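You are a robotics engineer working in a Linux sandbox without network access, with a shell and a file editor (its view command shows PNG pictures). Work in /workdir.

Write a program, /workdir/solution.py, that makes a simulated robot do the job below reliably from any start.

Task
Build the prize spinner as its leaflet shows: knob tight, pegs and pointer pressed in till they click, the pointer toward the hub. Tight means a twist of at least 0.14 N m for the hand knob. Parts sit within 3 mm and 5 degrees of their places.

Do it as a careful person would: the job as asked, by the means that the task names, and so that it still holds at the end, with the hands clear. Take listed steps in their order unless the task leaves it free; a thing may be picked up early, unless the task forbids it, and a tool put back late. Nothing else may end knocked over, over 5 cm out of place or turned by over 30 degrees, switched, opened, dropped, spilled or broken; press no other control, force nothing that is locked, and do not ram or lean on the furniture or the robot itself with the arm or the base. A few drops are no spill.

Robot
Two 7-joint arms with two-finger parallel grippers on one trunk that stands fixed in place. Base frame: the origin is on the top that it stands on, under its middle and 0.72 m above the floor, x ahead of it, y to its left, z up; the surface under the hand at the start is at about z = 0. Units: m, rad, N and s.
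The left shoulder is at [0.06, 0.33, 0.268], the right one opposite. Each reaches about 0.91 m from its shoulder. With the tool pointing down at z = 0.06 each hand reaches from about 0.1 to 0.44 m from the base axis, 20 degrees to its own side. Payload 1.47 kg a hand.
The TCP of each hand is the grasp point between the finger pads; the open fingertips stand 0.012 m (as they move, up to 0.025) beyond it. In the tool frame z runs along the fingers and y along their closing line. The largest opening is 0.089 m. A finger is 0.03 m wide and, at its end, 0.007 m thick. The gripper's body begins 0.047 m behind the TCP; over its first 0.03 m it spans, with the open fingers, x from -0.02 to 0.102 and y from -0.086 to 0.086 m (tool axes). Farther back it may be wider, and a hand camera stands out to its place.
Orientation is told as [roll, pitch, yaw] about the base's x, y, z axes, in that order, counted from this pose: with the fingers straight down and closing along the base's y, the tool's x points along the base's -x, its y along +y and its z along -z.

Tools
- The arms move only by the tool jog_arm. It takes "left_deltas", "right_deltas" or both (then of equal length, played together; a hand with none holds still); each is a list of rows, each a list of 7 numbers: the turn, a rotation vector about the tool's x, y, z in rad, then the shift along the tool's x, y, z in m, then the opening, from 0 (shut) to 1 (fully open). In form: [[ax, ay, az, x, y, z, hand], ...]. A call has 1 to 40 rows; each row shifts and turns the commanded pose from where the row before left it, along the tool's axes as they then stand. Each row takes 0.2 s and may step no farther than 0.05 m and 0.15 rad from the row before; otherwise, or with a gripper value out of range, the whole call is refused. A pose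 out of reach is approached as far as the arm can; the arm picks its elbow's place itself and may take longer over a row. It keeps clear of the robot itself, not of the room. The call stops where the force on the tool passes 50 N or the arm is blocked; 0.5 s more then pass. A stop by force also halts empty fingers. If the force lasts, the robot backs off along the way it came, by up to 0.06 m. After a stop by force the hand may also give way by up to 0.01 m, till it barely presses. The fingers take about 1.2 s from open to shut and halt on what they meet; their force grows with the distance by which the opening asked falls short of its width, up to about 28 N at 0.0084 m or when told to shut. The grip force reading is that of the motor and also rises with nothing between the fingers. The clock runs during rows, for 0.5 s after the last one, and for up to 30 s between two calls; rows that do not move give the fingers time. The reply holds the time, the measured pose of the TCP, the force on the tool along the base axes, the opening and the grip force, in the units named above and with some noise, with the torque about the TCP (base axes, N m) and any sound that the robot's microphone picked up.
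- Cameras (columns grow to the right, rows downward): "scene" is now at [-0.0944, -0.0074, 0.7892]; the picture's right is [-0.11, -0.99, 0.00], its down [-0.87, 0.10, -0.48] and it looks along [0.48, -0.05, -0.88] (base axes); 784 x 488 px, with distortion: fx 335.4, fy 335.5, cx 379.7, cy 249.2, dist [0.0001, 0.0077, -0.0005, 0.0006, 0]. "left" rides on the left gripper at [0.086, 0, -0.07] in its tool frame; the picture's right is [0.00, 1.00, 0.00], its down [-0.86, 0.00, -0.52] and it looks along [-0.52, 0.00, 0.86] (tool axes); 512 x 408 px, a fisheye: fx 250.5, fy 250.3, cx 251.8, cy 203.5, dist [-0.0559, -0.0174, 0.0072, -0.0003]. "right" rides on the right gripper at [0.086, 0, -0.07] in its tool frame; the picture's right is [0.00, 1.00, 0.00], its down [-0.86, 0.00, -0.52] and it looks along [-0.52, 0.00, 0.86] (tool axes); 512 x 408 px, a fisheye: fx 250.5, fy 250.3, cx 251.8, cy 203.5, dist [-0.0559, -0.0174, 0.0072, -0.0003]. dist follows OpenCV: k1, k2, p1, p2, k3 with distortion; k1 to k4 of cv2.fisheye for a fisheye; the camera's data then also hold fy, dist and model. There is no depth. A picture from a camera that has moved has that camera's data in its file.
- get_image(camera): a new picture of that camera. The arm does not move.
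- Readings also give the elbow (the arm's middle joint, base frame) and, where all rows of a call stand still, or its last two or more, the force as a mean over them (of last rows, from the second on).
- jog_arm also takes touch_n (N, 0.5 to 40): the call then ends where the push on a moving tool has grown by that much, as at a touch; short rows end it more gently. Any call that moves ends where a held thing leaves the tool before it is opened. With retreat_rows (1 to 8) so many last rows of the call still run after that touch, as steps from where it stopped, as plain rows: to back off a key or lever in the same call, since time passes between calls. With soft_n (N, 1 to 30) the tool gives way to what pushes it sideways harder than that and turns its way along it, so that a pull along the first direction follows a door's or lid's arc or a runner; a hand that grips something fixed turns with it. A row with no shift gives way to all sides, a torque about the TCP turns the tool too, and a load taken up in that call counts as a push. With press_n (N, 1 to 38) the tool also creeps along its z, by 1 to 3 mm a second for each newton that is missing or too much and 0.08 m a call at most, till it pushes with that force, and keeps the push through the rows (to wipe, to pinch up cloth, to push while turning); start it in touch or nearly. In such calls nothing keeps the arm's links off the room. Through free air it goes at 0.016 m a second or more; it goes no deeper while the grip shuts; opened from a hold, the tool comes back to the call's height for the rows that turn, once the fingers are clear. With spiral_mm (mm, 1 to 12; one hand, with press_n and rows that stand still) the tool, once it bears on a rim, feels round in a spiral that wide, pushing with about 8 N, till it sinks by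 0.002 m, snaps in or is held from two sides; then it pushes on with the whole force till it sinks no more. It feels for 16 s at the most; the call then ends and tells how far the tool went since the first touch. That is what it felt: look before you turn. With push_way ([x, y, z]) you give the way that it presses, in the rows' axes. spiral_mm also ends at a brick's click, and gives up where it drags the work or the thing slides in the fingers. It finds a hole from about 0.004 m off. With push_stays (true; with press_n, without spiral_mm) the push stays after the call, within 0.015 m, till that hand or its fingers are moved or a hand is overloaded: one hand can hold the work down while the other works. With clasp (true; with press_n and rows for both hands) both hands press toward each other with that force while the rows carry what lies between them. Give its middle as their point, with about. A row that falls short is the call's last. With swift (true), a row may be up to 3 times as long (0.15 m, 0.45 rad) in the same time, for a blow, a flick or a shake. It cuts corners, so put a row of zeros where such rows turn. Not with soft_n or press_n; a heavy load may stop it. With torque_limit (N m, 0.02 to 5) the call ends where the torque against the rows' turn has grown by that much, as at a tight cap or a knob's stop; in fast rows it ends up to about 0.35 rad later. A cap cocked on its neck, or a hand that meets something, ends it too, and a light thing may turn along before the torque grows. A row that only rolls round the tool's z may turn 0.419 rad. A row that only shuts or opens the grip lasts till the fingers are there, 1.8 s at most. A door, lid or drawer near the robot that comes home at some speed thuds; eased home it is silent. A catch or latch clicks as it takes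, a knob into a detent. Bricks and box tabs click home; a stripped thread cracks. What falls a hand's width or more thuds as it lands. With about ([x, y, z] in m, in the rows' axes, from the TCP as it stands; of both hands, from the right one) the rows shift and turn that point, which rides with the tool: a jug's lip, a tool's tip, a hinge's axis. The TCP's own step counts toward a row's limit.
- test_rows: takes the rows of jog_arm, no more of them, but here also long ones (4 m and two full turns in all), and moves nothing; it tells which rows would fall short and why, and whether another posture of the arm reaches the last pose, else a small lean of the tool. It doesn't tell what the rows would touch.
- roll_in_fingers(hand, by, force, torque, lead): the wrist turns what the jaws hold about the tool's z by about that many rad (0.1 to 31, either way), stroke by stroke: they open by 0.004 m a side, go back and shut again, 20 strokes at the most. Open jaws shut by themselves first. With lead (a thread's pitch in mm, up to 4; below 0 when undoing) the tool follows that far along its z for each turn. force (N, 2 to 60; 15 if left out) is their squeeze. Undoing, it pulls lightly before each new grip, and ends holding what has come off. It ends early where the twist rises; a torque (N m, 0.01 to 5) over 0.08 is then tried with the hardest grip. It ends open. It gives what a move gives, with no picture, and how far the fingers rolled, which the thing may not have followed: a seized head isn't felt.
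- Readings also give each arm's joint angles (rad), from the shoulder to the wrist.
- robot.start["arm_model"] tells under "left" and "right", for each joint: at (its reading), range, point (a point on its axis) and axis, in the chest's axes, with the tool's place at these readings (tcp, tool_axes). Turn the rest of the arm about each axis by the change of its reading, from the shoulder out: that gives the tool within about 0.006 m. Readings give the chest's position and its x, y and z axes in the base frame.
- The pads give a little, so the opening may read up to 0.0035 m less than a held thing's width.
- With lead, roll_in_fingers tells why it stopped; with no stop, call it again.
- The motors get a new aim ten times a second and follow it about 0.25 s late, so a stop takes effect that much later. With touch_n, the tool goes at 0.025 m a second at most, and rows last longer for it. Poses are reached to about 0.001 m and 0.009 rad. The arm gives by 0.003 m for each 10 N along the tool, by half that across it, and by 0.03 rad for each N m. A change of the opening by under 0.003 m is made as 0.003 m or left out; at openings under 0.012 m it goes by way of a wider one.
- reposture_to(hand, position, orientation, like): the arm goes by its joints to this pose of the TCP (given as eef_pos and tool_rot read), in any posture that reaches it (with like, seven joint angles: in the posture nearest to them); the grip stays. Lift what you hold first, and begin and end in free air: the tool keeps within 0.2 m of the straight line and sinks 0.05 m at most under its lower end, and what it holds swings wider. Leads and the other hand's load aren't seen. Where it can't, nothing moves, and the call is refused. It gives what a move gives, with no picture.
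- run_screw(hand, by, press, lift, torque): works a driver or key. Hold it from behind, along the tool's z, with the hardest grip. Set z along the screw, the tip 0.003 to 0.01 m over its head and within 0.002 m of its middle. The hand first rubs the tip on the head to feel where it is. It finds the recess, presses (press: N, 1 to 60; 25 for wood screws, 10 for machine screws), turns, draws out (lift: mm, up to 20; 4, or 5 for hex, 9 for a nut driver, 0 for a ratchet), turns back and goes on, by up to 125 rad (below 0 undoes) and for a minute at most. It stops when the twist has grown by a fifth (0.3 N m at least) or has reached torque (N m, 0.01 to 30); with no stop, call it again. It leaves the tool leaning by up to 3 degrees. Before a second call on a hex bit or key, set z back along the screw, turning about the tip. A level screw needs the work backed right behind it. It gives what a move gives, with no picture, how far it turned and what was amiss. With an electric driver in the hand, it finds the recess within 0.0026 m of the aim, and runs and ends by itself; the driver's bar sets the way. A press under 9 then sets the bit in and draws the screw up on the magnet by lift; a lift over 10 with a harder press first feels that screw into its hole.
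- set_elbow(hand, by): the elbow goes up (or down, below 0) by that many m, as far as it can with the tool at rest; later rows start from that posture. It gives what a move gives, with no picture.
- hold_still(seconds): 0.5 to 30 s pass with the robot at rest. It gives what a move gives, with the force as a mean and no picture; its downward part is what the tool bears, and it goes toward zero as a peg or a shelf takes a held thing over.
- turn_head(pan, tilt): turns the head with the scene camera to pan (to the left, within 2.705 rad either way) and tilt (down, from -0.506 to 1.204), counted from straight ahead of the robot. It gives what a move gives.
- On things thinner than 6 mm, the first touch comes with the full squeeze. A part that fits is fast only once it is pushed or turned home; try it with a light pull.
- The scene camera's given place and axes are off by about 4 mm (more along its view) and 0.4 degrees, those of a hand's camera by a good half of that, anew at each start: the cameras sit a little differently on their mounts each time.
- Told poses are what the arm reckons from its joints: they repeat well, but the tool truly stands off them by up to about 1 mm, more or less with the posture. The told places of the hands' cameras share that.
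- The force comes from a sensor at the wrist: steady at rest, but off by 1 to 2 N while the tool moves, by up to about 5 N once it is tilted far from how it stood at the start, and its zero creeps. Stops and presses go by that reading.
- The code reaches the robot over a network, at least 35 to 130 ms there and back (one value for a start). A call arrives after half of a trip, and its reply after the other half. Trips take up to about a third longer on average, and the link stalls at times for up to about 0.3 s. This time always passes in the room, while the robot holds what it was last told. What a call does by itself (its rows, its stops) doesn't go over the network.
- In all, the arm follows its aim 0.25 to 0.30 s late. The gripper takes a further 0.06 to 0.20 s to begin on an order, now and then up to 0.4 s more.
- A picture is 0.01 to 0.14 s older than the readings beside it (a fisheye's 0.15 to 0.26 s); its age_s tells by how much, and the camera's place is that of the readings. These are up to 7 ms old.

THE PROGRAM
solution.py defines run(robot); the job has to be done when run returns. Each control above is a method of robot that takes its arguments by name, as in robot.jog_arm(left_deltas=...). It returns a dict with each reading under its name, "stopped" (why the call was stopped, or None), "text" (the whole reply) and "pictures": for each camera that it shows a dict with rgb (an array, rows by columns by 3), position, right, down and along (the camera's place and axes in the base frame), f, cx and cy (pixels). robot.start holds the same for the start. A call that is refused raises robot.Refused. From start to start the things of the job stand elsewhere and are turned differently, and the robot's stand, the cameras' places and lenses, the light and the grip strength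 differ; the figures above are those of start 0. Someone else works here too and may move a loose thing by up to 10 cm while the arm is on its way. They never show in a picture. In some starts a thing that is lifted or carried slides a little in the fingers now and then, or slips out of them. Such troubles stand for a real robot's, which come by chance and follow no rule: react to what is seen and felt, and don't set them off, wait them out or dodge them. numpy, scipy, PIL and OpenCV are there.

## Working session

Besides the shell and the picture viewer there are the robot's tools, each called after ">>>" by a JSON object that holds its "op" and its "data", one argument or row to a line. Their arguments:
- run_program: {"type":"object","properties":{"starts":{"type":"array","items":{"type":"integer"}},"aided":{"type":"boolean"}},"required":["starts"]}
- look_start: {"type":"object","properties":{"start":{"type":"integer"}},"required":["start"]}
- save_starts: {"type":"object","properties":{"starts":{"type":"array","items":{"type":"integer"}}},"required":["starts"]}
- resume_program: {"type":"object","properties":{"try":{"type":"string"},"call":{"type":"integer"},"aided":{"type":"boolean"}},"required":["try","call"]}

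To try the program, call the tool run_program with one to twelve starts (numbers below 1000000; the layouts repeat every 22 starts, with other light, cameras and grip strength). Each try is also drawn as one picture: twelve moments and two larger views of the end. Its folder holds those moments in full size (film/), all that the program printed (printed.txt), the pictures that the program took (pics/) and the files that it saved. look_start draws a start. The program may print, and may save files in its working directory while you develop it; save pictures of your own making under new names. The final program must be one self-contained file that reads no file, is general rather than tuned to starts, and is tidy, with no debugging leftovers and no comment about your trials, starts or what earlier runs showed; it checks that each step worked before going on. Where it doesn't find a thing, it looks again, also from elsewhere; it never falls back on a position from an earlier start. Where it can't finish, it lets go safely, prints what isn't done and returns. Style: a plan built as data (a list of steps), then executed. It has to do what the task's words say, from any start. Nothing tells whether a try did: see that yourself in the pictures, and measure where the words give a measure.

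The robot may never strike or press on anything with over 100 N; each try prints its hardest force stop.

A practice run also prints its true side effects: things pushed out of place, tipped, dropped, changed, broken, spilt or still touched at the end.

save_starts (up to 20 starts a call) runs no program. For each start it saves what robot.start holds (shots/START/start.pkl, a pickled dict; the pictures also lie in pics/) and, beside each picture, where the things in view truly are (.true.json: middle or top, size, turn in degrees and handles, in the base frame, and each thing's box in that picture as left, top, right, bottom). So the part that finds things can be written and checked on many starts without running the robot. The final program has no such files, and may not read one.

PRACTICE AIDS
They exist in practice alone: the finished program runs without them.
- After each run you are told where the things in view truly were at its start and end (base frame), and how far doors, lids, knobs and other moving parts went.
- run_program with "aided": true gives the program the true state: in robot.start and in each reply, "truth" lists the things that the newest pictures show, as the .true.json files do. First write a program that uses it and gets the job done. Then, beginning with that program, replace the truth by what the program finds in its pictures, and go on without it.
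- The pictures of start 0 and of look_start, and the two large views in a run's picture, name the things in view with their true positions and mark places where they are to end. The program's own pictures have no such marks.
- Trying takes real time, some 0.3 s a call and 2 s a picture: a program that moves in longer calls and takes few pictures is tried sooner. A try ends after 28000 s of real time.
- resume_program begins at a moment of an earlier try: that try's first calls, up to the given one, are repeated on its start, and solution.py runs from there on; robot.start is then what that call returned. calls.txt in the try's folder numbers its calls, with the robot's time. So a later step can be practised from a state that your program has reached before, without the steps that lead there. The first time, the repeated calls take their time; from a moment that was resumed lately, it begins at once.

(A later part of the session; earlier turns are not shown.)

>>> {"op": "run_program", "data": {
  "starts": [1024,1025,1026,1027,1028,1029,1030,1031,1032,1033]
}}

```text
start 1024: the program ran to its end; ended at 1046 s after 648 calls; force stops 0; side effects: none; picture: runs/075_start1024/film.png
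truly, at the start (base frame, m): spinner plinth middle [0.297, -0.074, 0.055], turned -89.0 degrees; axle collar middle [0.215, 0.33, 0.019], turned -89.0 degrees; thrust bearing middle [0.216, 0.255, 0.017], turned -89.0 degrees; thick washer middle [0.368, -0.391, 0.022], turned -89.0 degrees; painted wheel middle [0.389, 0.281, 0.026], turned -89.0 degrees; wheel peg middle [0.22, -0.22, 0.029], turned 1.0 degrees; wheel peg middle [0.221, -0.278, 0.029], turned 1.0 degrees; wheel peg middle [0.222, -0.336, 0.029], turned 1.0 degrees; wheel peg middle [0.223, -0.394, 0.029], turned 1.0 degrees; wheel peg middle [0.28, -0.219, 0.029], turned 1.0 degrees; wheel peg middle [0.281, -0.277, 0.029], turned 1.0 degrees; wheel peg middle [0.282, -0.335, 0.029], turned 1.0 degrees; wheel peg middle [0.283, -0.393, 0.029], turned 1.0 degrees; hand knob middle [0.366, -0.313, 0.023], turned 1.0 degrees; wheel pointer middle [0.363, -0.233, 0.046], turned -89.0 degrees; spinner board middle [0.336, -0.023, 0.013], turned -89.0 degrees
truly, at the end (base frame, m): spinner plinth middle [0.299, -0.077, 0.055], turned -89.0 degrees; thick washer middle [0.274, -0.078, 0.088], turned -145.0 degrees; painted wheel middle [0.274, -0.077, 0.072], turned -90.0 degrees; wheel peg middle [0.199, -0.047, 0.076], turned -96.0 degrees; wheel peg middle [0.243, -0.151, 0.075], turned 21.0 degrees; wheel peg middle [0.2, -0.108, 0.076], turned -9.0 degrees; wheel peg middle [0.349, -0.108, 0.076], turned 145.0 degrees; wheel peg middle [0.243, -0.003, 0.076], turned -130.0 degrees; wheel peg middle [0.305, -0.003, 0.075], turned -157.0 degrees; wheel peg middle [0.305, -0.152, 0.075], turned 73.0 degrees; wheel peg middle [0.348, -0.046, 0.076], turned -172.0 degrees; hand knob middle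 [0.274, -0.078, 0.102], turned 98.0 degrees; wheel pointer middle [0.38, -0.077, 0.056], turned -86.0 degrees; spinner board middle [0.336, -0.024, 0.013], turned -89.0 degrees; leaflet middle [0.625, -0.342, 0.133], turned -90.0 degrees; leaflet middle [0.632, 0.17, 0.133], turned -90.0 degrees
The spinner is built.

start 1025: the program ran to its end; ended at 1300 s after 793 calls; force stops 0; side effects: none; picture: runs/075_start1025/film.png
truly, at the start (base frame, m): spinner plinth middle [0.318, -0.079, 0.055], turned -91.0 degrees; axle collar middle [0.249, 0.327, 0.019], turned -91.0 degrees; thrust bearing middle [0.248, 0.252, 0.017], turned -91.0 degrees; thick washer middle [0.379, -0.398, 0.022], turned -91.0 degrees; painted wheel middle [0.421, 0.273, 0.026], turned -91.0 degrees; wheel peg middle [0.236, -0.223, 0.029], turned -1.0 degrees; wheel peg middle [0.236, -0.281, 0.029], turned -1.0 degrees; wheel peg middle [0.235, -0.339, 0.029], turned -1.0 degrees; wheel peg middle [0.234, -0.397, 0.029], turned -1.0 degrees; wheel peg middle [0.296, -0.223, 0.029], turned -1.0 degrees; wheel peg middle [0.296, -0.281, 0.029], turned -1.0 degrees; wheel peg middle [0.295, -0.339, 0.029], turned -1.0 degrees; wheel peg middle [0.294, -0.397, 0.029], turned -1.0 degrees; hand knob middle [0.38, -0.32, 0.023], turned -1.0 degrees; wheel pointer middle [0.38, -0.24, 0.046], turned -91.0 degrees; spinner board middle [0.359, -0.029, 0.013], turned -91.0 degrees
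truly, at the end (base frame, m): spinner plinth middle [0.318, -0.079, 0.055], turned -91.0 degrees; thick washer middle [0.293, -0.079, 0.088], turned -159.0 degrees; painted wheel middle [0.293, -0.079, 0.072], turned -103.0 degrees; wheel peg middle [0.372, -0.065, 0.076], turned 116.0 degrees; wheel peg middle [0.227, -0.032, 0.075], turned -80.0 degrees; wheel peg middle [0.214, -0.092, 0.076], turned -31.0 degrees; wheel peg middle [0.357, -0.124, 0.076], turned 131.0 degrees; wheel peg middle [0.339, -0.013, 0.076], turned -179.0 degrees; wheel peg middle [0.247, -0.144, 0.075], turned 10.0 degrees; wheel peg middle [0.306, -0.158, 0.075], turned 64.0 degrees; wheel peg middle [0.279, 0.001, 0.076], turned -94.0 degrees; hand knob middle [0.293, -0.079, 0.102], turned 93.0 degrees; wheel pointer middle [0.281, -0.447, 0.01], turned 168.0 degrees; spinner board middle [0.359, -0.029, 0.013], turned -91.0 degrees; leaflet middle [0.632, -0.27, 0.133], turned -90.0 degrees; leaflet middle [0.632, 0.17, 0.133], turned -90.0 degrees
put the wheel on the axle: the wheel slipped out of the fingers
put the wheel on the axle: the wheel slipped out of the fingers
press in the pointer: the pointer slipped out of the fingers
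press in the pointer: the right hand cannot reach [ 0.406 -0.101  0.123]
look again: the right hand cannot reach [ 0.413 -0.1    0.206]
press in the pointer: the right hand cannot reach [ 0.406 -0.101  0.123]
put back for a new grip: the right hand cannot reach [ 0.412 -0.1    0.206]
press in the pointer: the right hand cannot reach [ 0.405 -0.101  0.123]
look again: the right hand cannot reach [ 0.41  -0.1    0.206]
press in the pointer: the right hand cannot reach [ 0.405 -0.101  0.123]
look again: the right hand cannot reach [ 0.409 -0.099  0.206]
press in the pointer: the right hand cannot reach [ 0.406 -0.1    0.123]
put back for a new grip: the right hand cannot reach [ 0.409 -0.1    0.206]
press in the pointer: the right hand cannot reach [ 0.405 -0.101  0.123]
look again: the right hand cannot reach [ 0.407 -0.101  0.206]
press in the pointer: the pointer does not sit right in the fingers
put back: the pointer slipped out of the fingers
Not done: press in the pointer; have the spinner back in its place; look the spinner over; clear the hand away

start 1026: the program ran to its end; ended at 953 s after 567 calls; force stops 0; side effects: none; picture: runs/075_start1026/film.png
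truly, at the start (base frame, m): spinner plinth middle [0.313, -0.085, 0.055], turned -90.0 degrees; axle collar middle [0.235, 0.319, 0.019], turned -90.0 degrees; thrust bearing middle [0.236, 0.244, 0.017], turned -90.0 degrees; thick washer middle [0.381, -0.403, 0.022], turned -90.0 degrees; painted wheel middle [0.408, 0.268, 0.026], turned -90.0 degrees; wheel peg middle [0.235, -0.231, 0.029], turned 0.0 degrees; wheel peg middle [0.235, -0.289, 0.029], turned 0.0 degrees; wheel peg middle [0.236, -0.347, 0.029], turned 0.0 degrees; wheel peg middle [0.236, -0.405, 0.029], turned 0.0 degrees; wheel peg middle [0.295, -0.231, 0.029], turned 0.0 degrees; wheel peg middle [0.295, -0.289, 0.029], turned 0.0 degrees; wheel peg middle [0.296, -0.347, 0.029], turned 0.0 degrees; wheel peg middle [0.296, -0.405, 0.029], turned 0.0 degrees; hand knob middle [0.38, -0.325, 0.023], turned 0.0 degrees; wheel pointer middle [0.378, -0.245, 0.046], turned -90.0 degrees; spinner board middle [0.353, -0.035, 0.013], turned -90.0 degrees
truly, at the end (base frame, m): spinner plinth middle [0.314, -0.086, 0.055], turned -90.0 degrees; thick washer middle [0.289, -0.086, 0.088], turned -148.0 degrees; painted wheel middle [0.289, -0.086, 0.072], turned -89.0 degrees; wheel peg middle [0.257, -0.011, 0.075], turned -137.0 degrees; wheel peg middle [0.215, -0.117, 0.075], turned -22.0 degrees; wheel peg middle [0.214, -0.056, 0.075], turned -41.0 degrees; wheel peg middle [0.364, -0.116, 0.075], turned 143.0 degrees; wheel peg middle [0.363, -0.054, 0.075], turned 154.0 degrees; wheel peg middle [0.32, -0.16, 0.076], turned 69.0 degrees; wheel peg middle [0.259, -0.16, 0.076], turned 39.0 degrees; wheel peg middle [0.319, -0.011, 0.076], turned -126.0 degrees; hand knob middle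 [0.289, -0.086, 0.102], turned 97.0 degrees; wheel pointer middle [0.395, -0.085, 0.056], turned -90.0 degrees; spinner board middle [0.353, -0.035, 0.013], turned -90.0 degrees; leaflet middle [0.634, -0.247, 0.133], turned -90.0 degrees; leaflet middle [0.632, 0.22, 0.133], turned -90.0 degrees
The spinner is built.

start 1027: the program ran to its end; ended at 1040 s after 637 calls; force stops 0; side effects: none; picture: runs/075_start1027/film.png
truly, at the start (base frame, m): spinner plinth middle [0.3, -0.087, 0.055], turned -91.0 degrees; axle collar middle [0.234, 0.32, 0.019], turned -91.0 degrees; thrust bearing middle [0.233, 0.245, 0.017], turned -91.0 degrees; thick washer middle [0.358, -0.406, 0.022], turned -91.0 degrees; painted wheel middle [0.406, 0.264, 0.026], turned -91.0 degrees; wheel peg middle [0.217, -0.23, 0.029], turned -1.0 degrees; wheel peg middle [0.216, -0.288, 0.029], turned -1.0 degrees; wheel peg middle [0.215, -0.346, 0.029], turned -1.0 degrees; wheel peg middle [0.213, -0.404, 0.029], turned -1.0 degrees; wheel peg middle [0.277, -0.231, 0.029], turned -1.0 degrees; wheel peg middle [0.276, -0.289, 0.029], turned -1.0 degrees; wheel peg middle [0.275, -0.347, 0.029], turned -1.0 degrees; wheel peg middle [0.273, -0.405, 0.029], turned -1.0 degrees; hand knob middle [0.36, -0.328, 0.023], turned -1.0 degrees; wheel pointer middle [0.36, -0.248, 0.046], turned -91.0 degrees; spinner board middle [0.342, -0.038, 0.013], turned -91.0 degrees
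truly, at the end (base frame, m): spinner plinth middle [0.3, -0.087, 0.055], turned -92.0 degrees; thick washer middle [0.275, -0.086, 0.088], turned -146.0 degrees; painted wheel middle [0.275, -0.086, 0.072], turned -91.0 degrees; wheel peg middle [0.246, -0.011, 0.076], turned -140.0 degrees; wheel peg middle [0.201, -0.115, 0.076], turned -26.0 degrees; wheel peg middle [0.308, -0.012, 0.076], turned -143.0 degrees; wheel peg middle [0.349, -0.119, 0.075], turned 143.0 degrees; wheel peg middle [0.202, -0.054, 0.075], turned -83.0 degrees; wheel peg middle [0.243, -0.159, 0.076], turned 22.0 degrees; wheel peg middle [0.305, -0.161, 0.075], turned 78.0 degrees; wheel peg middle [0.351, -0.057, 0.076], turned -173.0 degrees; hand knob middle [0.275, -0.086, 0.102], turned 46.0 degrees; wheel pointer middle [0.382, -0.09, 0.056], turned -90.0 degrees; spinner board middle [0.342, -0.038, 0.013], turned -91.0 degrees; leaflet middle [0.632, -0.27, 0.133], turned -90.0 degrees; leaflet middle [0.632, 0.17, 0.133], turned -90.0 degrees
The spinner is built.

start 1028: the program ran to its end; ended at 1129 s after 711 calls; force stops 0; side effects: none; picture: runs/075_start1028/film.png
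truly, at the start (base frame, m): spinner plinth middle [0.301, -0.074, 0.055], turned -91.0 degrees; axle collar middle [0.234, 0.332, 0.019], turned -91.0 degrees; thrust bearing middle [0.232, 0.257, 0.017], turned -91.0 degrees; thick washer middle [0.36, -0.393, 0.022], turned -91.0 degrees; painted wheel middle [0.406, 0.277, 0.026], turned -91.0 degrees; wheel peg middle [0.218, -0.217, 0.029], turned -1.0 degrees; wheel peg middle [0.217, -0.275, 0.029], turned -1.0 degrees; wheel peg middle [0.216, -0.333, 0.029], turned -1.0 degrees; wheel peg middle [0.215, -0.391, 0.029], turned -1.0 degrees; wheel peg middle [0.278, -0.219, 0.029], turned -1.0 degrees; wheel peg middle [0.277, -0.277, 0.029], turned -1.0 degrees; wheel peg middle [0.276, -0.335, 0.029], turned -1.0 degrees; wheel peg middle [0.275, -0.393, 0.029], turned -1.0 degrees; hand knob middle [0.361, -0.315, 0.023], turned -1.0 degrees; wheel pointer middle [0.361, -0.235, 0.046], turned -91.0 degrees; spinner board middle [0.342, -0.025, 0.013], turned -91.0 degrees
truly, at the end (base frame, m): spinner plinth middle [0.299, -0.076, 0.055], turned -92.0 degrees; thick washer middle [0.275, -0.075, 0.088], turned -146.0 degrees; painted wheel middle [0.275, -0.075, 0.072], turned -90.0 degrees; wheel peg middle [0.306, 0.0, 0.076], turned 175.0 degrees; wheel peg middle [0.2, -0.105, 0.076], turned -25.0 degrees; wheel peg middle [0.2, -0.044, 0.076], turned -64.0 degrees; wheel peg middle [0.349, -0.106, 0.075], turned 144.0 degrees; wheel peg middle [0.244, 0.0, 0.075], turned -158.0 degrees; wheel peg middle [0.244, -0.149, 0.075], turned 21.0 degrees; wheel peg middle [0.305, -0.149, 0.075], turned 70.0 degrees; wheel peg middle [0.349, -0.044, 0.075], turned -174.0 degrees; hand knob middle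 [0.274, -0.075, 0.102], turned 96.0 degrees; wheel pointer middle [0.381, -0.078, 0.056], turned -90.0 degrees; spinner board middle [0.342, -0.025, 0.013], turned -91.0 degrees; leaflet middle [0.627, -0.279, 0.133], turned -90.0 degrees; leaflet middle [0.632, 0.17, 0.133], turned -90.0 degrees
put the bearing on the axle: the bearing slipped out of the fingers
The spinner is built.

start 1029: the program ran to its end; ended at 1098 s after 652 calls; force stops 0; side effects: none; picture: runs/075_start1029/film.png
truly, at the start (base frame, m): spinner plinth middle [0.313, -0.079, 0.055], turned -91.0 degrees; axle collar middle [0.243, 0.327, 0.019], turned -91.0 degrees; thrust bearing middle [0.242, 0.252, 0.017], turned -91.0 degrees; thick washer middle [0.374, -0.398, 0.022], turned -91.0 degrees; painted wheel middle [0.415, 0.273, 0.026], turned -91.0 degrees; wheel peg middle [0.231, -0.223, 0.029], turned -1.0 degrees; wheel peg middle [0.23, -0.281, 0.029], turned -1.0 degrees; wheel peg middle [0.229, -0.339, 0.029], turned -1.0 degrees; wheel peg middle [0.229, -0.397, 0.029], turned -1.0 degrees; wheel peg middle [0.291, -0.224, 0.029], turned -1.0 degrees; wheel peg middle [0.29, -0.282, 0.029], turned -1.0 degrees; wheel peg middle [0.289, -0.34, 0.029], turned -1.0 degrees; wheel peg middle [0.289, -0.398, 0.029], turned -1.0 degrees; hand knob middle [0.375, -0.32, 0.023], turned -1.0 degrees; wheel pointer middle [0.374, -0.24, 0.046], turned -91.0 degrees; spinner board middle [0.353, -0.03, 0.013], turned -91.0 degrees
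truly, at the end (base frame, m): spinner plinth middle [0.313, -0.079, 0.055], turned -91.0 degrees; thick washer middle [0.288, -0.079, 0.088], turned -148.0 degrees; painted wheel middle [0.288, -0.079, 0.072], turned -92.0 degrees; wheel peg middle [0.321, -0.005, 0.076], turned 171.0 degrees; wheel peg middle [0.215, -0.046, 0.076], turned -71.0 degrees; wheel peg middle [0.213, -0.108, 0.076], turned -19.0 degrees; wheel peg middle [0.362, -0.112, 0.076], turned 142.0 degrees; wheel peg middle [0.364, -0.05, 0.076], turned 140.0 degrees; wheel peg middle [0.256, -0.152, 0.075], turned 22.0 degrees; wheel peg middle [0.317, -0.154, 0.075], turned 68.0 degrees; wheel peg middle [0.26, -0.004, 0.075], turned -84.0 degrees; hand knob middle [0.288, -0.079, 0.102], turned 77.0 degrees; wheel pointer middle [0.395, -0.08, 0.056], turned -90.0 degrees; spinner board middle [0.353, -0.03, 0.013], turned -91.0 degrees; leaflet middle [0.632, -0.27, 0.133], turned -90.0 degrees; leaflet middle [0.632, 0.17, 0.133], turned -90.0 degrees
The spinner is built.

start 1030: the program ran to its end; ended at 1146 s after 748 calls; force stops 0; side effects: none; picture: runs/075_start1030/film.png
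truly, at the start (base frame, m): spinner plinth middle [0.3, -0.078, 0.055], turned -89.0 degrees; axle collar middle [0.218, 0.325, 0.019], turned -89.0 degrees; thrust bearing middle [0.219, 0.25, 0.017], turned -89.0 degrees; thick washer middle [0.371, -0.395, 0.022], turned -89.0 degrees; painted wheel middle [0.392, 0.276, 0.026], turned -89.0 degrees; wheel peg middle [0.223, -0.225, 0.029], turned 1.0 degrees; wheel peg middle [0.224, -0.283, 0.029], turned 1.0 degrees; wheel peg middle [0.225, -0.341, 0.029], turned 1.0 degrees; wheel peg middle [0.226, -0.399, 0.029], turned 1.0 degrees; wheel peg middle [0.283, -0.224, 0.029], turned 1.0 degrees; wheel peg middle [0.284, -0.282, 0.029], turned 1.0 degrees; wheel peg middle [0.285, -0.34, 0.029], turned 1.0 degrees; wheel peg middle [0.286, -0.398, 0.029], turned 1.0 degrees; hand knob middle [0.369, -0.317, 0.023], turned 1.0 degrees; wheel pointer middle [0.366, -0.237, 0.046], turned -89.0 degrees; spinner board middle [0.339, -0.028, 0.013], turned -89.0 degrees
truly, at the end (base frame, m): spinner plinth middle [0.3, -0.078, 0.055], turned -89.0 degrees; thick washer middle [0.275, -0.078, 0.088], turned -141.0 degrees; painted wheel middle [0.275, -0.078, 0.072], turned -89.0 degrees; wheel peg middle [0.201, -0.048, 0.075], turned -95.0 degrees; wheel peg middle [0.246, -0.153, 0.076], turned 20.0 degrees; wheel peg middle [0.244, -0.005, 0.075], turned -103.0 degrees; wheel peg middle [0.351, -0.108, 0.075], turned 145.0 degrees; wheel peg middle [0.305, -0.003, 0.076], turned -168.0 degrees; wheel peg middle [0.202, -0.11, 0.076], turned -22.0 degrees; wheel peg middle [0.307, -0.152, 0.076], turned 74.0 degrees; wheel peg middle [0.349, -0.046, 0.076], turned -171.0 degrees; hand knob middle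 [0.275, -0.078, 0.102], turned 83.0 degrees; wheel pointer middle [0.382, -0.077, 0.056], turned -87.0 degrees; spinner board middle [0.339, -0.028, 0.013], turned -89.0 degrees; leaflet middle [0.63, -0.273, 0.133], turned -88.0 degrees; leaflet middle [0.632, 0.17, 0.133], turned -90.0 degrees
The spinner is built.

start 1031: the program ran to its end; ended at 1107 s after 654 calls; force stops 0; side effects: none; picture: runs/075_start1031/film.png
truly, at the start (base frame, m): spinner plinth middle [0.308, -0.078, 0.055], turned -91.0 degrees; axle collar middle [0.242, 0.328, 0.019], turned -91.0 degrees; thrust bearing middle [0.241, 0.253, 0.017], turned -91.0 degrees; thick washer middle [0.366, -0.398, 0.022], turned -91.0 degrees; painted wheel middle [0.414, 0.272, 0.026], turned -91.0 degrees; wheel peg middle [0.225, -0.221, 0.029], turned -1.0 degrees; wheel peg middle [0.224, -0.279, 0.029], turned -1.0 degrees; wheel peg middle [0.222, -0.337, 0.029], turned -1.0 degrees; wheel peg middle [0.221, -0.395, 0.029], turned -1.0 degrees; wheel peg middle [0.285, -0.223, 0.029], turned -1.0 degrees; wheel peg middle [0.284, -0.281, 0.029], turned -1.0 degrees; wheel peg middle [0.282, -0.339, 0.029], turned -1.0 degrees; wheel peg middle [0.281, -0.397, 0.029], turned -1.0 degrees; hand knob middle [0.368, -0.32, 0.023], turned -1.0 degrees; wheel pointer middle [0.368, -0.24, 0.046], turned -91.0 degrees; spinner board middle [0.349, -0.029, 0.013], turned -91.0 degrees
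truly, at the end (base frame, m): spinner plinth middle [0.307, -0.08, 0.055], turned -92.0 degrees; thick washer middle [0.282, -0.079, 0.088], turned -147.0 degrees; painted wheel middle [0.282, -0.079, 0.072], turned -92.0 degrees; wheel peg middle [0.316, -0.005, 0.076], turned 172.0 degrees; wheel peg middle [0.249, -0.152, 0.076], turned 20.0 degrees; wheel peg middle [0.209, -0.045, 0.076], turned -67.0 degrees; wheel peg middle [0.355, -0.112, 0.075], turned 141.0 degrees; wheel peg middle [0.254, -0.004, 0.076], turned -140.0 degrees; wheel peg middle [0.207, -0.107, 0.076], turned -25.0 degrees; wheel peg middle [0.311, -0.154, 0.075], turned 69.0 degrees; wheel peg middle [0.358, -0.05, 0.075], turned -175.0 degrees; hand knob middle [0.282, -0.079, 0.102], turned 96.0 degrees; wheel pointer middle [0.389, -0.082, 0.056], turned -90.0 degrees; spinner board middle [0.349, -0.029, 0.013], turned -91.0 degrees; leaflet middle [0.632, 0.22, 0.133], turned -90.0 degrees; leaflet middle [0.632, -0.22, 0.133], turned -90.0 degrees
press in peg 3: the wheel is not to be seen on the axle
The spinner is built.

start 1032: the program ran to its end; ended at 1107 s after 698 calls; force stops 0; side effects: none; picture: runs/075_start1032/film.png
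truly, at the start (base frame, m): spinner plinth middle [0.311, -0.09, 0.055], turned -90.0 degrees; axle collar middle [0.236, 0.316, 0.019], turned -90.0 degrees; thrust bearing middle [0.236, 0.241, 0.017], turned -90.0 degrees; thick washer middle [0.376, -0.408, 0.022], turned -90.0 degrees; painted wheel middle [0.409, 0.263, 0.026], turned -90.0 degrees; wheel peg middle [0.231, -0.234, 0.029], turned 0.0 degrees; wheel peg middle [0.231, -0.292, 0.029], turned 0.0 degrees; wheel peg middle [0.231, -0.35, 0.029], turned 0.0 degrees; wheel peg middle [0.231, -0.408, 0.029], turned 0.0 degrees; wheel peg middle [0.291, -0.235, 0.029], turned 0.0 degrees; wheel peg middle [0.291, -0.293, 0.029], turned 0.0 degrees; wheel peg middle [0.291, -0.351, 0.029], turned 0.0 degrees; wheel peg middle [0.291, -0.409, 0.029], turned 0.0 degrees; hand knob middle [0.376, -0.33, 0.023], turned 0.0 degrees; wheel pointer middle [0.375, -0.25, 0.046], turned -90.0 degrees; spinner board middle [0.351, -0.04, 0.013], turned -90.0 degrees
truly, at the end (base frame, m): spinner plinth middle [0.311, -0.09, 0.055], turned -90.0 degrees; thick washer middle [0.286, -0.09, 0.088], turned -148.0 degrees; painted wheel middle [0.286, -0.09, 0.072], turned -91.0 degrees; wheel peg middle [0.212, -0.058, 0.075], turned -93.0 degrees; wheel peg middle [0.211, -0.12, 0.076], turned -23.0 degrees; wheel peg middle [0.256, -0.015, 0.075], turned -94.0 degrees; wheel peg middle [0.36, -0.122, 0.075], turned 145.0 degrees; wheel peg middle [0.361, -0.06, 0.076], turned 153.0 degrees; wheel peg middle [0.316, -0.164, 0.076], turned 68.0 degrees; wheel peg middle [0.254, -0.163, 0.075], turned 36.0 degrees; wheel peg middle [0.318, -0.016, 0.075], turned -129.0 degrees; hand knob middle [0.286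, -0.09, 0.102], turned 96.0 degrees; wheel pointer middle [0.392, -0.09, 0.056], turned -93.0 degrees; spinner board middle [0.351, -0.04, 0.013], turned -90.0 degrees; leaflet middle [0.632, -0.27, 0.133], turned -90.0 degrees; leaflet middle [0.632, 0.17, 0.133], turned -90.0 degrees
The spinner is built.

start 1033: the program ran to its end; ended at 1020 s after 609 calls; force stops 0; side effects: none; picture: runs/075_start1033/film.png
truly, at the start (base frame, m): spinner plinth middle [0.294, -0.077, 0.055], turned -91.0 degrees; axle collar middle [0.227, 0.33, 0.019], turned -91.0 degrees; thrust bearing middle [0.226, 0.255, 0.017], turned -91.0 degrees; thick washer middle [0.353, -0.396, 0.022], turned -91.0 degrees; painted wheel middle [0.399, 0.274, 0.026], turned -91.0 degrees; wheel peg middle [0.212, -0.22, 0.029], turned -1.0 degrees; wheel peg middle [0.21, -0.278, 0.029], turned -1.0 degrees; wheel peg middle [0.209, -0.336, 0.029], turned -1.0 degrees; wheel peg middle [0.208, -0.394, 0.029], turned -1.0 degrees; wheel peg middle [0.272, -0.221, 0.029], turned -1.0 degrees; wheel peg middle [0.27, -0.279, 0.029], turned -1.0 degrees; wheel peg middle [0.269, -0.337, 0.029], turned -1.0 degrees; wheel peg middle [0.268, -0.395, 0.029], turned -1.0 degrees; hand knob middle [0.355, -0.318, 0.023], turned -1.0 degrees; wheel pointer middle [0.355, -0.238, 0.046], turned -91.0 degrees; spinner board middle [0.335, -0.027, 0.013], turned -91.0 degrees
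truly, at the end (base frame, m): spinner plinth middle [0.294, -0.078, 0.055], turned -92.0 degrees; thick washer middle [0.269, -0.077, 0.088], turned -159.0 degrees; painted wheel middle [0.269, -0.076, 0.072], turned -92.0 degrees; wheel peg middle [0.241, -0.001, 0.075], turned -142.0 degrees; wheel peg middle [0.237, -0.15, 0.075], turned 19.0 degrees; wheel peg middle [0.194, -0.105, 0.075], turned -18.0 degrees; wheel peg middle [0.343, -0.109, 0.076], turned 143.0 degrees; wheel peg middle [0.345, -0.048, 0.076], turned 131.0 degrees; wheel peg middle [0.302, -0.003, 0.075], turned -160.0 degrees; wheel peg middle [0.298, -0.152, 0.076], turned 75.0 degrees; wheel peg middle [0.195, -0.043, 0.076], turned -39.0 degrees; hand knob middle [0.269, -0.077, 0.102], turned 98.0 degrees; wheel pointer middle [0.376, -0.08, 0.056], turned -91.0 degrees; spinner board middle [0.335, -0.028, 0.013], turned -91.0 degrees; leaflet middle [0.631, -0.281, 0.133], turned -92.0 degrees; leaflet middle [0.632, 0.17, 0.133], turned -90.0 degrees
put the bearing on the axle: the bearing slipped out of the fingers
put the wheel on the axle: the wheel slipped out of the fingers
The spinner is built.
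```

```bash
cd /workdir; ls; ls runs | tail -15; ls runs/075_start1025; cat runs/075_start1025/printed.txt; wc -l src/*.py; cmp solution.py final_v11.py && echo same
```

```text
dev
final_v11.py
pics
runs
shots
solution.py
src
src_v1
src_v10
src_v11
src_v2
src_v3
src_v4
src_v5
src_v6
src_v7
src_v8
src_v9
start0
tab.py
v
074_start1019
074_start1020
074_start1021
074_start1022
074_start1023
075_start1024
075_start1025
075_start1026
075_start1027
075_start1028
075_start1029
075_start1030
075_start1031
075_start1032
075_start1033
calls.txt
film
film.png
pics
printed.txt
solution.py
put the wheel on the axle: the wheel slipped out of the fingers
put the wheel on the axle: the wheel slipped out of the fingers
press in the pointer: the pointer slipped out of the fingers
press in the pointer: the right hand cannot reach [ 0.406 -0.101  0.123]
look again: the right hand cannot reach [ 0.413 -0.1    0.206]
press in the pointer: the right hand cannot reach [ 0.406 -0.101  0.123]
put back for a new grip: the right hand cannot reach [ 0.412 -0.1    0.206]
press in the pointer: the right hand cannot reach [ 0.405 -0.101  0.123]
look again: the right hand cannot reach [ 0.41  -0.1    0.206]
press in the pointer: the right hand cannot reach [ 0.405 -0.101  0.123]
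look again: the right hand cannot reach [ 0.409 -0.099  0.206]
press in the pointer: the right hand cannot reach [ 0.406 -0.1    0.123]
put back for a new grip: the right hand cannot reach [ 0.409 -0.1    0.206]
press in the pointer: the right hand cannot reach [ 0.405 -0.101  0.123]
look again: the right hand cannot reach [ 0.407 -0.101  0.206]
press in the pointer: the pointer does not sit right in the fingers
put back: the pointer slipped out of the fingers
Not done: press in the pointer; have the spinner back in its place; look the spinner over; clear the hand away
  205 src/a_geometry.py
  172 src/b_seeing.py
  384 src/c_kit.py
  261 src/d_hands.py
  893 src/e_work.py
   69 src/f_plan.py
 1984 total
same
```

```bash
cd /workdir; cat src/d_hands.py
```

```text
# --------------------------------------------------------------------- hands

FULL_WIDTH = 0.0888
FINGER_WIDTH = 0.03
FINGERTIP = 0.0247      # how far the fingertips stand beyond the TCP
CLEAR_HEIGHT = 0.135    # all that stands on the board is lower than this
LOOSE_HEIGHT = 0.09     # and all loose parts are lower than this
SIDEWAYS_GIVE = 0.3     # a loaded arm yields outward by this share of what it yields upward


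@dataclass
class Load:
    part: Part
    hold: Pose          # the part in the tool's axes
    home: Pose          # where the part stood


class Hand:
    """One arm.  It keeps track of the pose that was commanded, as rows build on that."""

    def __init__(self, robot, side):
        self.robot, self.side = robot, side
        self.sign = 1 if side == "left" else -1
        self.shoulder = np.array([0.06, 0.33 * self.sign, 0.268])
        self.mount = np.zeros(6)
        self.camera_places = []     # the tool in the camera's axes, as told with each picture
        self.middles = []           # where the camera saw the middle between the fingers
        self.load = None
        self.lost_at = None         # where its load slipped out
        self.clicked = False
        self.read(robot.start)
        self.tare()
        self.opening = self.width
        self.aim = self.tool

    def read(self, reply):
        side = self.side
        rotation = Rotation.from_euler("xyz", reply[side + "_tool_rot"]).as_matrix()
        self.tool = Pose(np.array(reply[side + "_eef_pos"]), rotation @ TOOL_DOWN)
        self.force = np.array(reply[side + "_ft_force"])
        self.torque = np.array(reply[side + "_wrist_torque"])
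        self.width = reply[side + "_width"]
        self.squeeze = reply[side + "_grip_force"]
        self.joints = reply[side + "_joint angles"]
        self.stopped = reply["stopped"]
        self.clicked |= any(line.startswith("heard:") and ("snap" in line or "click" in line)
                            for line in reply["text"].splitlines())

    def tare(self):
        """From now on pressure, drag and clicked tell what is new."""
        self.idle, self.clicked = self.force, False

    @property
    def pressure(self):
        """How hard the hand pushes down."""
        return self.force[2] - self.idle[2]

    @property
    def drag(self):
        """How hard it is pushed sideways."""
        return np.linalg.norm(level(self.force - self.idle))

    @property
    def carried(self):
        """Where the held part is."""
        return self.tool @ self.load.hold

    def holding_at(self, pose):
        """The tool's pose that puts the held part at pose."""
        return pose @ self.load.hold.inverse()

    def shown_load(self, view):
        """The held part, if any, as something in the view's way."""
        return [(self.load.part.shape, view.tool @ self.load.hold)] if self.load else []

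    def outward(self, point):
        return bearing(point - self.shoulder)

    def twist(self, pose, near=math.pi):
        """How far the wrist is wound at this pose; it reaches from about 0.3 to 5.9."""
        return near + wrap(tool_yaw(pose) - self.outward(pose.at) - near)

    def path(self, goal, step):
        """Poses on a straight line to goal, turning the way that the wrist can go."""
        start = self.aim
        twist_from = self.twist(start, math.pi + self.sign * self.joints[6])
        small = np.linalg.norm(turn_vector(start.axes.T @ goal.axes)) < 0.2
        twist_to = self.twist(goal, twist_from if small else math.pi)
        lean_from, lean_to = (turn_vector(swing(-UP, pose.axes[:, 2])) for pose in (start, goal))
        count = max(1, math.ceil(np.linalg.norm(goal.at - start.at) / step))
        while True:
            poses = []
            for share in np.linspace(0, 1, count + 1):
                at = start.at + share * (goal.at - start.at)
                yaw = self.outward(at) + twist_from + share * (twist_to - twist_from)
                poses.append(Pose(at, turn(lean_from + share * (lean_to - lean_from)) @ downward(yaw)))
            if all(np.linalg.norm(turn_vector(a.axes.T @ b.axes)) < 0.145 for a, b in zip(poses, poses[1:])):
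                return poses[1:]
            count += 1

    def jog(self, poses, **options):
        """Runs through the poses, one a row."""
        rows, before = [], self.aim
        for pose in poses:
            step = before.inverse() @ pose
            rows.append([*map(float, np.r_[turn_vector(step.axes), step.at]), min(1.0, self.opening / FULL_WIDTH)])
            before = pose
        for first in range(0, len(rows), 40):
            self.read(self.robot.jog_arm(**{self.side + "_deltas": rows[first:first + 40]}, **options))
            if self.stopped:
                break
        self.aim = self.tool if self.stopped or "press_n" in options else poses[-1]
        if self.load and self.opening == 0 and self.width < self.load.part.width / 2:
            part, self.load, self.lost_at = self.load.part, None, self.tool.at
            raise Trouble(f"the {part.name} slipped out of the fingers")

    def move(self, goal, step=0.04):
        """Goes to goal through free air and makes sure that it got there."""
        for _ in range(3):
            self.jog(self.path(goal, step))
            if self.stopped:
                raise Trouble(f"the {self.side} arm was stopped: {self.stopped}")
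            error = self.tool.at - goal.at
            error_turn = turn_vector(self.tool.axes @ goal.axes.T)
            if np.linalg.norm(error) < 1.8 * MM and np.linalg.norm(error_turn) < 0.015:
                self.aim = Pose(goal.at + 0.25 * error, turn(0.25 * error_turn) @ goal.axes)
                return
            print("   resync", self.side, error / MM, error_turn)  #dbg
            self.aim = self.tool
            if np.linalg.norm(error) > 5 * MM:
                self.ease()
                break
        raise Trouble(f"the {self.side} hand cannot reach {np.round(goal.at, 3)}")

    def feel_to(self, goal, newtons):
        """Goes slowly toward goal; tells whether it got there without meeting that force."""
        self.jog(self.path(goal, 0.004), touch_n=newtons)
        return not self.stopped

    def rise(self):
        """Goes straight up until the fingers and their load clear everything."""
        lowest = min(self.aim.at[2] - FINGERTIP, self.carried.at[2] if self.load else math.inf)
        if lowest < CLEAR_HEIGHT - 0.005:
            self.move(self.aim.shifted(UP * (CLEAR_HEIGHT - lowest)), 0.025)

    def is_over(self, goal):
        turned = np.linalg.norm(turn_vector(self.aim.axes.T @ goal.axes))
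        return turned < 0.3 and np.linalg.norm(level(goal.at - self.aim.at)) < 0.012

    def travel(self, goal, opening=None):
        """Goes up, across and down to goal."""
        across = not self.is_over(goal)
        if across:
            self.rise()
        self.opening = self.opening if opening is None else opening
        height = CLEAR_HEIGHT + max(FINGERTIP, self.tool.at[2] - self.carried.at[2] if self.load else 0)
        if across and goal.at[2] < height - 0.005:
            self.move(Pose(level(goal.at) + UP * height, goal.axes))
        self.move(goal, 0.03)

    def alight(self, goal, opening):
        """Travels to goal, feeling its way down where loose parts may stand; tells whether it met nothing."""
        height = max(goal.at[2], LOOSE_HEIGHT + FINGERTIP)
        if self.aim.at[2] > height or not self.is_over(goal):
            self.travel(Pose(level(goal.at) + UP * height, goal.axes), opening)
        self.opening = opening
        if not self.feel_to(goal, 6):
            self.ease(0.01)
            return False
        self.move(goal)
        return True

    def tap_in(self, mouth, depth):
        """Finds the close fit that the held part enters at mouth by light taps around it; tells whether it is in."""
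        self.move(self.holding_at(mouth.shifted(UP * 2 * MM)), 0.01)
        self.tare()
        middle = self.aim.shifted(0.5 * level(mouth.at - self.carried.at))
        sink, taps, lift = 3 * MM, 0, []
        while taps < 60:
            spot = middle.shifted(sunflower(taps) - UP * sink)
            self.jog([spot.shifted(UP * height * MM) for height in lift] + [spot])
            print("     tap", taps, np.round((self.carried.at - mouth.at) / MM, 1), round(self.pressure, 1))  #dbg
            if mouth.at[2] - self.carried.at[2] >= depth:
                return True
            if self.pressure > 1.5:
                sink, taps, lift = sink - MM * (self.pressure > 5), taps + 1, [4, 4, 2]
            else:
                sink, lift = sink + 1.2 * MM, []
        self.ease(5 * MM)
        return False

    def push(self, anchor, line, step):
        """Presses down step by step, keeping the tool's point anchor on the plumb line through line.

        Yields that point's height after each step.
        """
        stiff = 0.0
        while True:
            before = self.tool.place(anchor)
            astray = level(line - before)
            astray[abs(astray) < 0.5 * MM] = 0
            give = SIDEWAYS_GIVE * stiff * step * heading(self.outward(line))
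            self.jog([self.aim.shifted(0.6 * astray - give - UP * step)])
            if self.stopped:
                raise Trouble(f"the {self.side} arm was stopped: {self.stopped}")
            height = self.tool.place(anchor)[2]
            stiff = np.clip(1 - (before[2] - height) / step, 0, 1) * (self.pressure > 1.5)
            print("     push z %.2f F %.1f side %s f %s" % (height / MM, self.pressure, np.round((self.tool.place(anchor) - line)[:2] / MM, 2), self.force[:2]))  #dbg
            yield height

    def wring(self):
        """Twists the held part to and fro about its upright axis, which eases a tight fit."""
        axis = Pose(self.carried.at)
        arm = axis.inverse() @ self.aim
        self.jog([axis.spun(angle) @ arm for angle in (0.08, 0.14, 0.04, -0.08, -0.14, -0.04, 0)])
        print("     push z %.2f F %.1f side [0 0] f [0 0]" % (self.carried.at[2] / MM, self.pressure))  #dbg

    def tug(self, height):
        """Lifts the held part by up to height, but stops if it is held fast; tells whether it is."""
        self.ease()
        start = self.aim
        for share in np.linspace(0, 1, round(height / (1.4 * MM)) + 1)[1:]:
            self.jog([start.shifted(UP * height * share)])
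            print("     tug %.1f %.1f" % ((self.tool.at[2] - start.at[2]) / MM, self.pressure))  #dbg
            if self.pressure < -2:
                self.jog(self.path(start, 3 * MM))
                return True
        return False

    def ease(self, up=0.0):
        """Takes the load off the arm by asking for the pose that it has."""
        self.jog([self.tool.shifted(UP * up * share) for share in ((0.2, 0.5, 1) if up else (0,))])

    def grip(self, opening):
        self.opening = opening
        self.jog([self.aim])

    def release(self, margin=0.012):
        part, self.load = self.load.part, None
        self.grip(max(part.width, self.width) + margin)

    def roll(self, **options):
        self.read(self.robot.roll_in_fingers(hand=self.side, **options))
        self.aim, self.opening = self.tool, self.width

    def look(self):
        """A picture at rest.  The camera's pose is told more finely than the tool's, so the view goes by that."""
        time.sleep(0.45)
        picture = self.robot.get_image(camera=self.side)["pictures"][self.side]
        camera = told_pose(picture)
        self.camera_places.append(camera.inverse() @ self.tool)
        tool = Pose(np.mean([place.at for place in self.camera_places], axis=0),
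                    Rotation.from_matrix([place.axes for place in self.camera_places]).mean().as_matrix())
        view = View(picture, camera @ tool, self.mount)
        middle = finger_middle(view, self.width) if self.load else None
        if middle is not None:
            self.middles.append(middle)
        view.blinds.append((finger_shape(self.width), view.tool))
        return view
```

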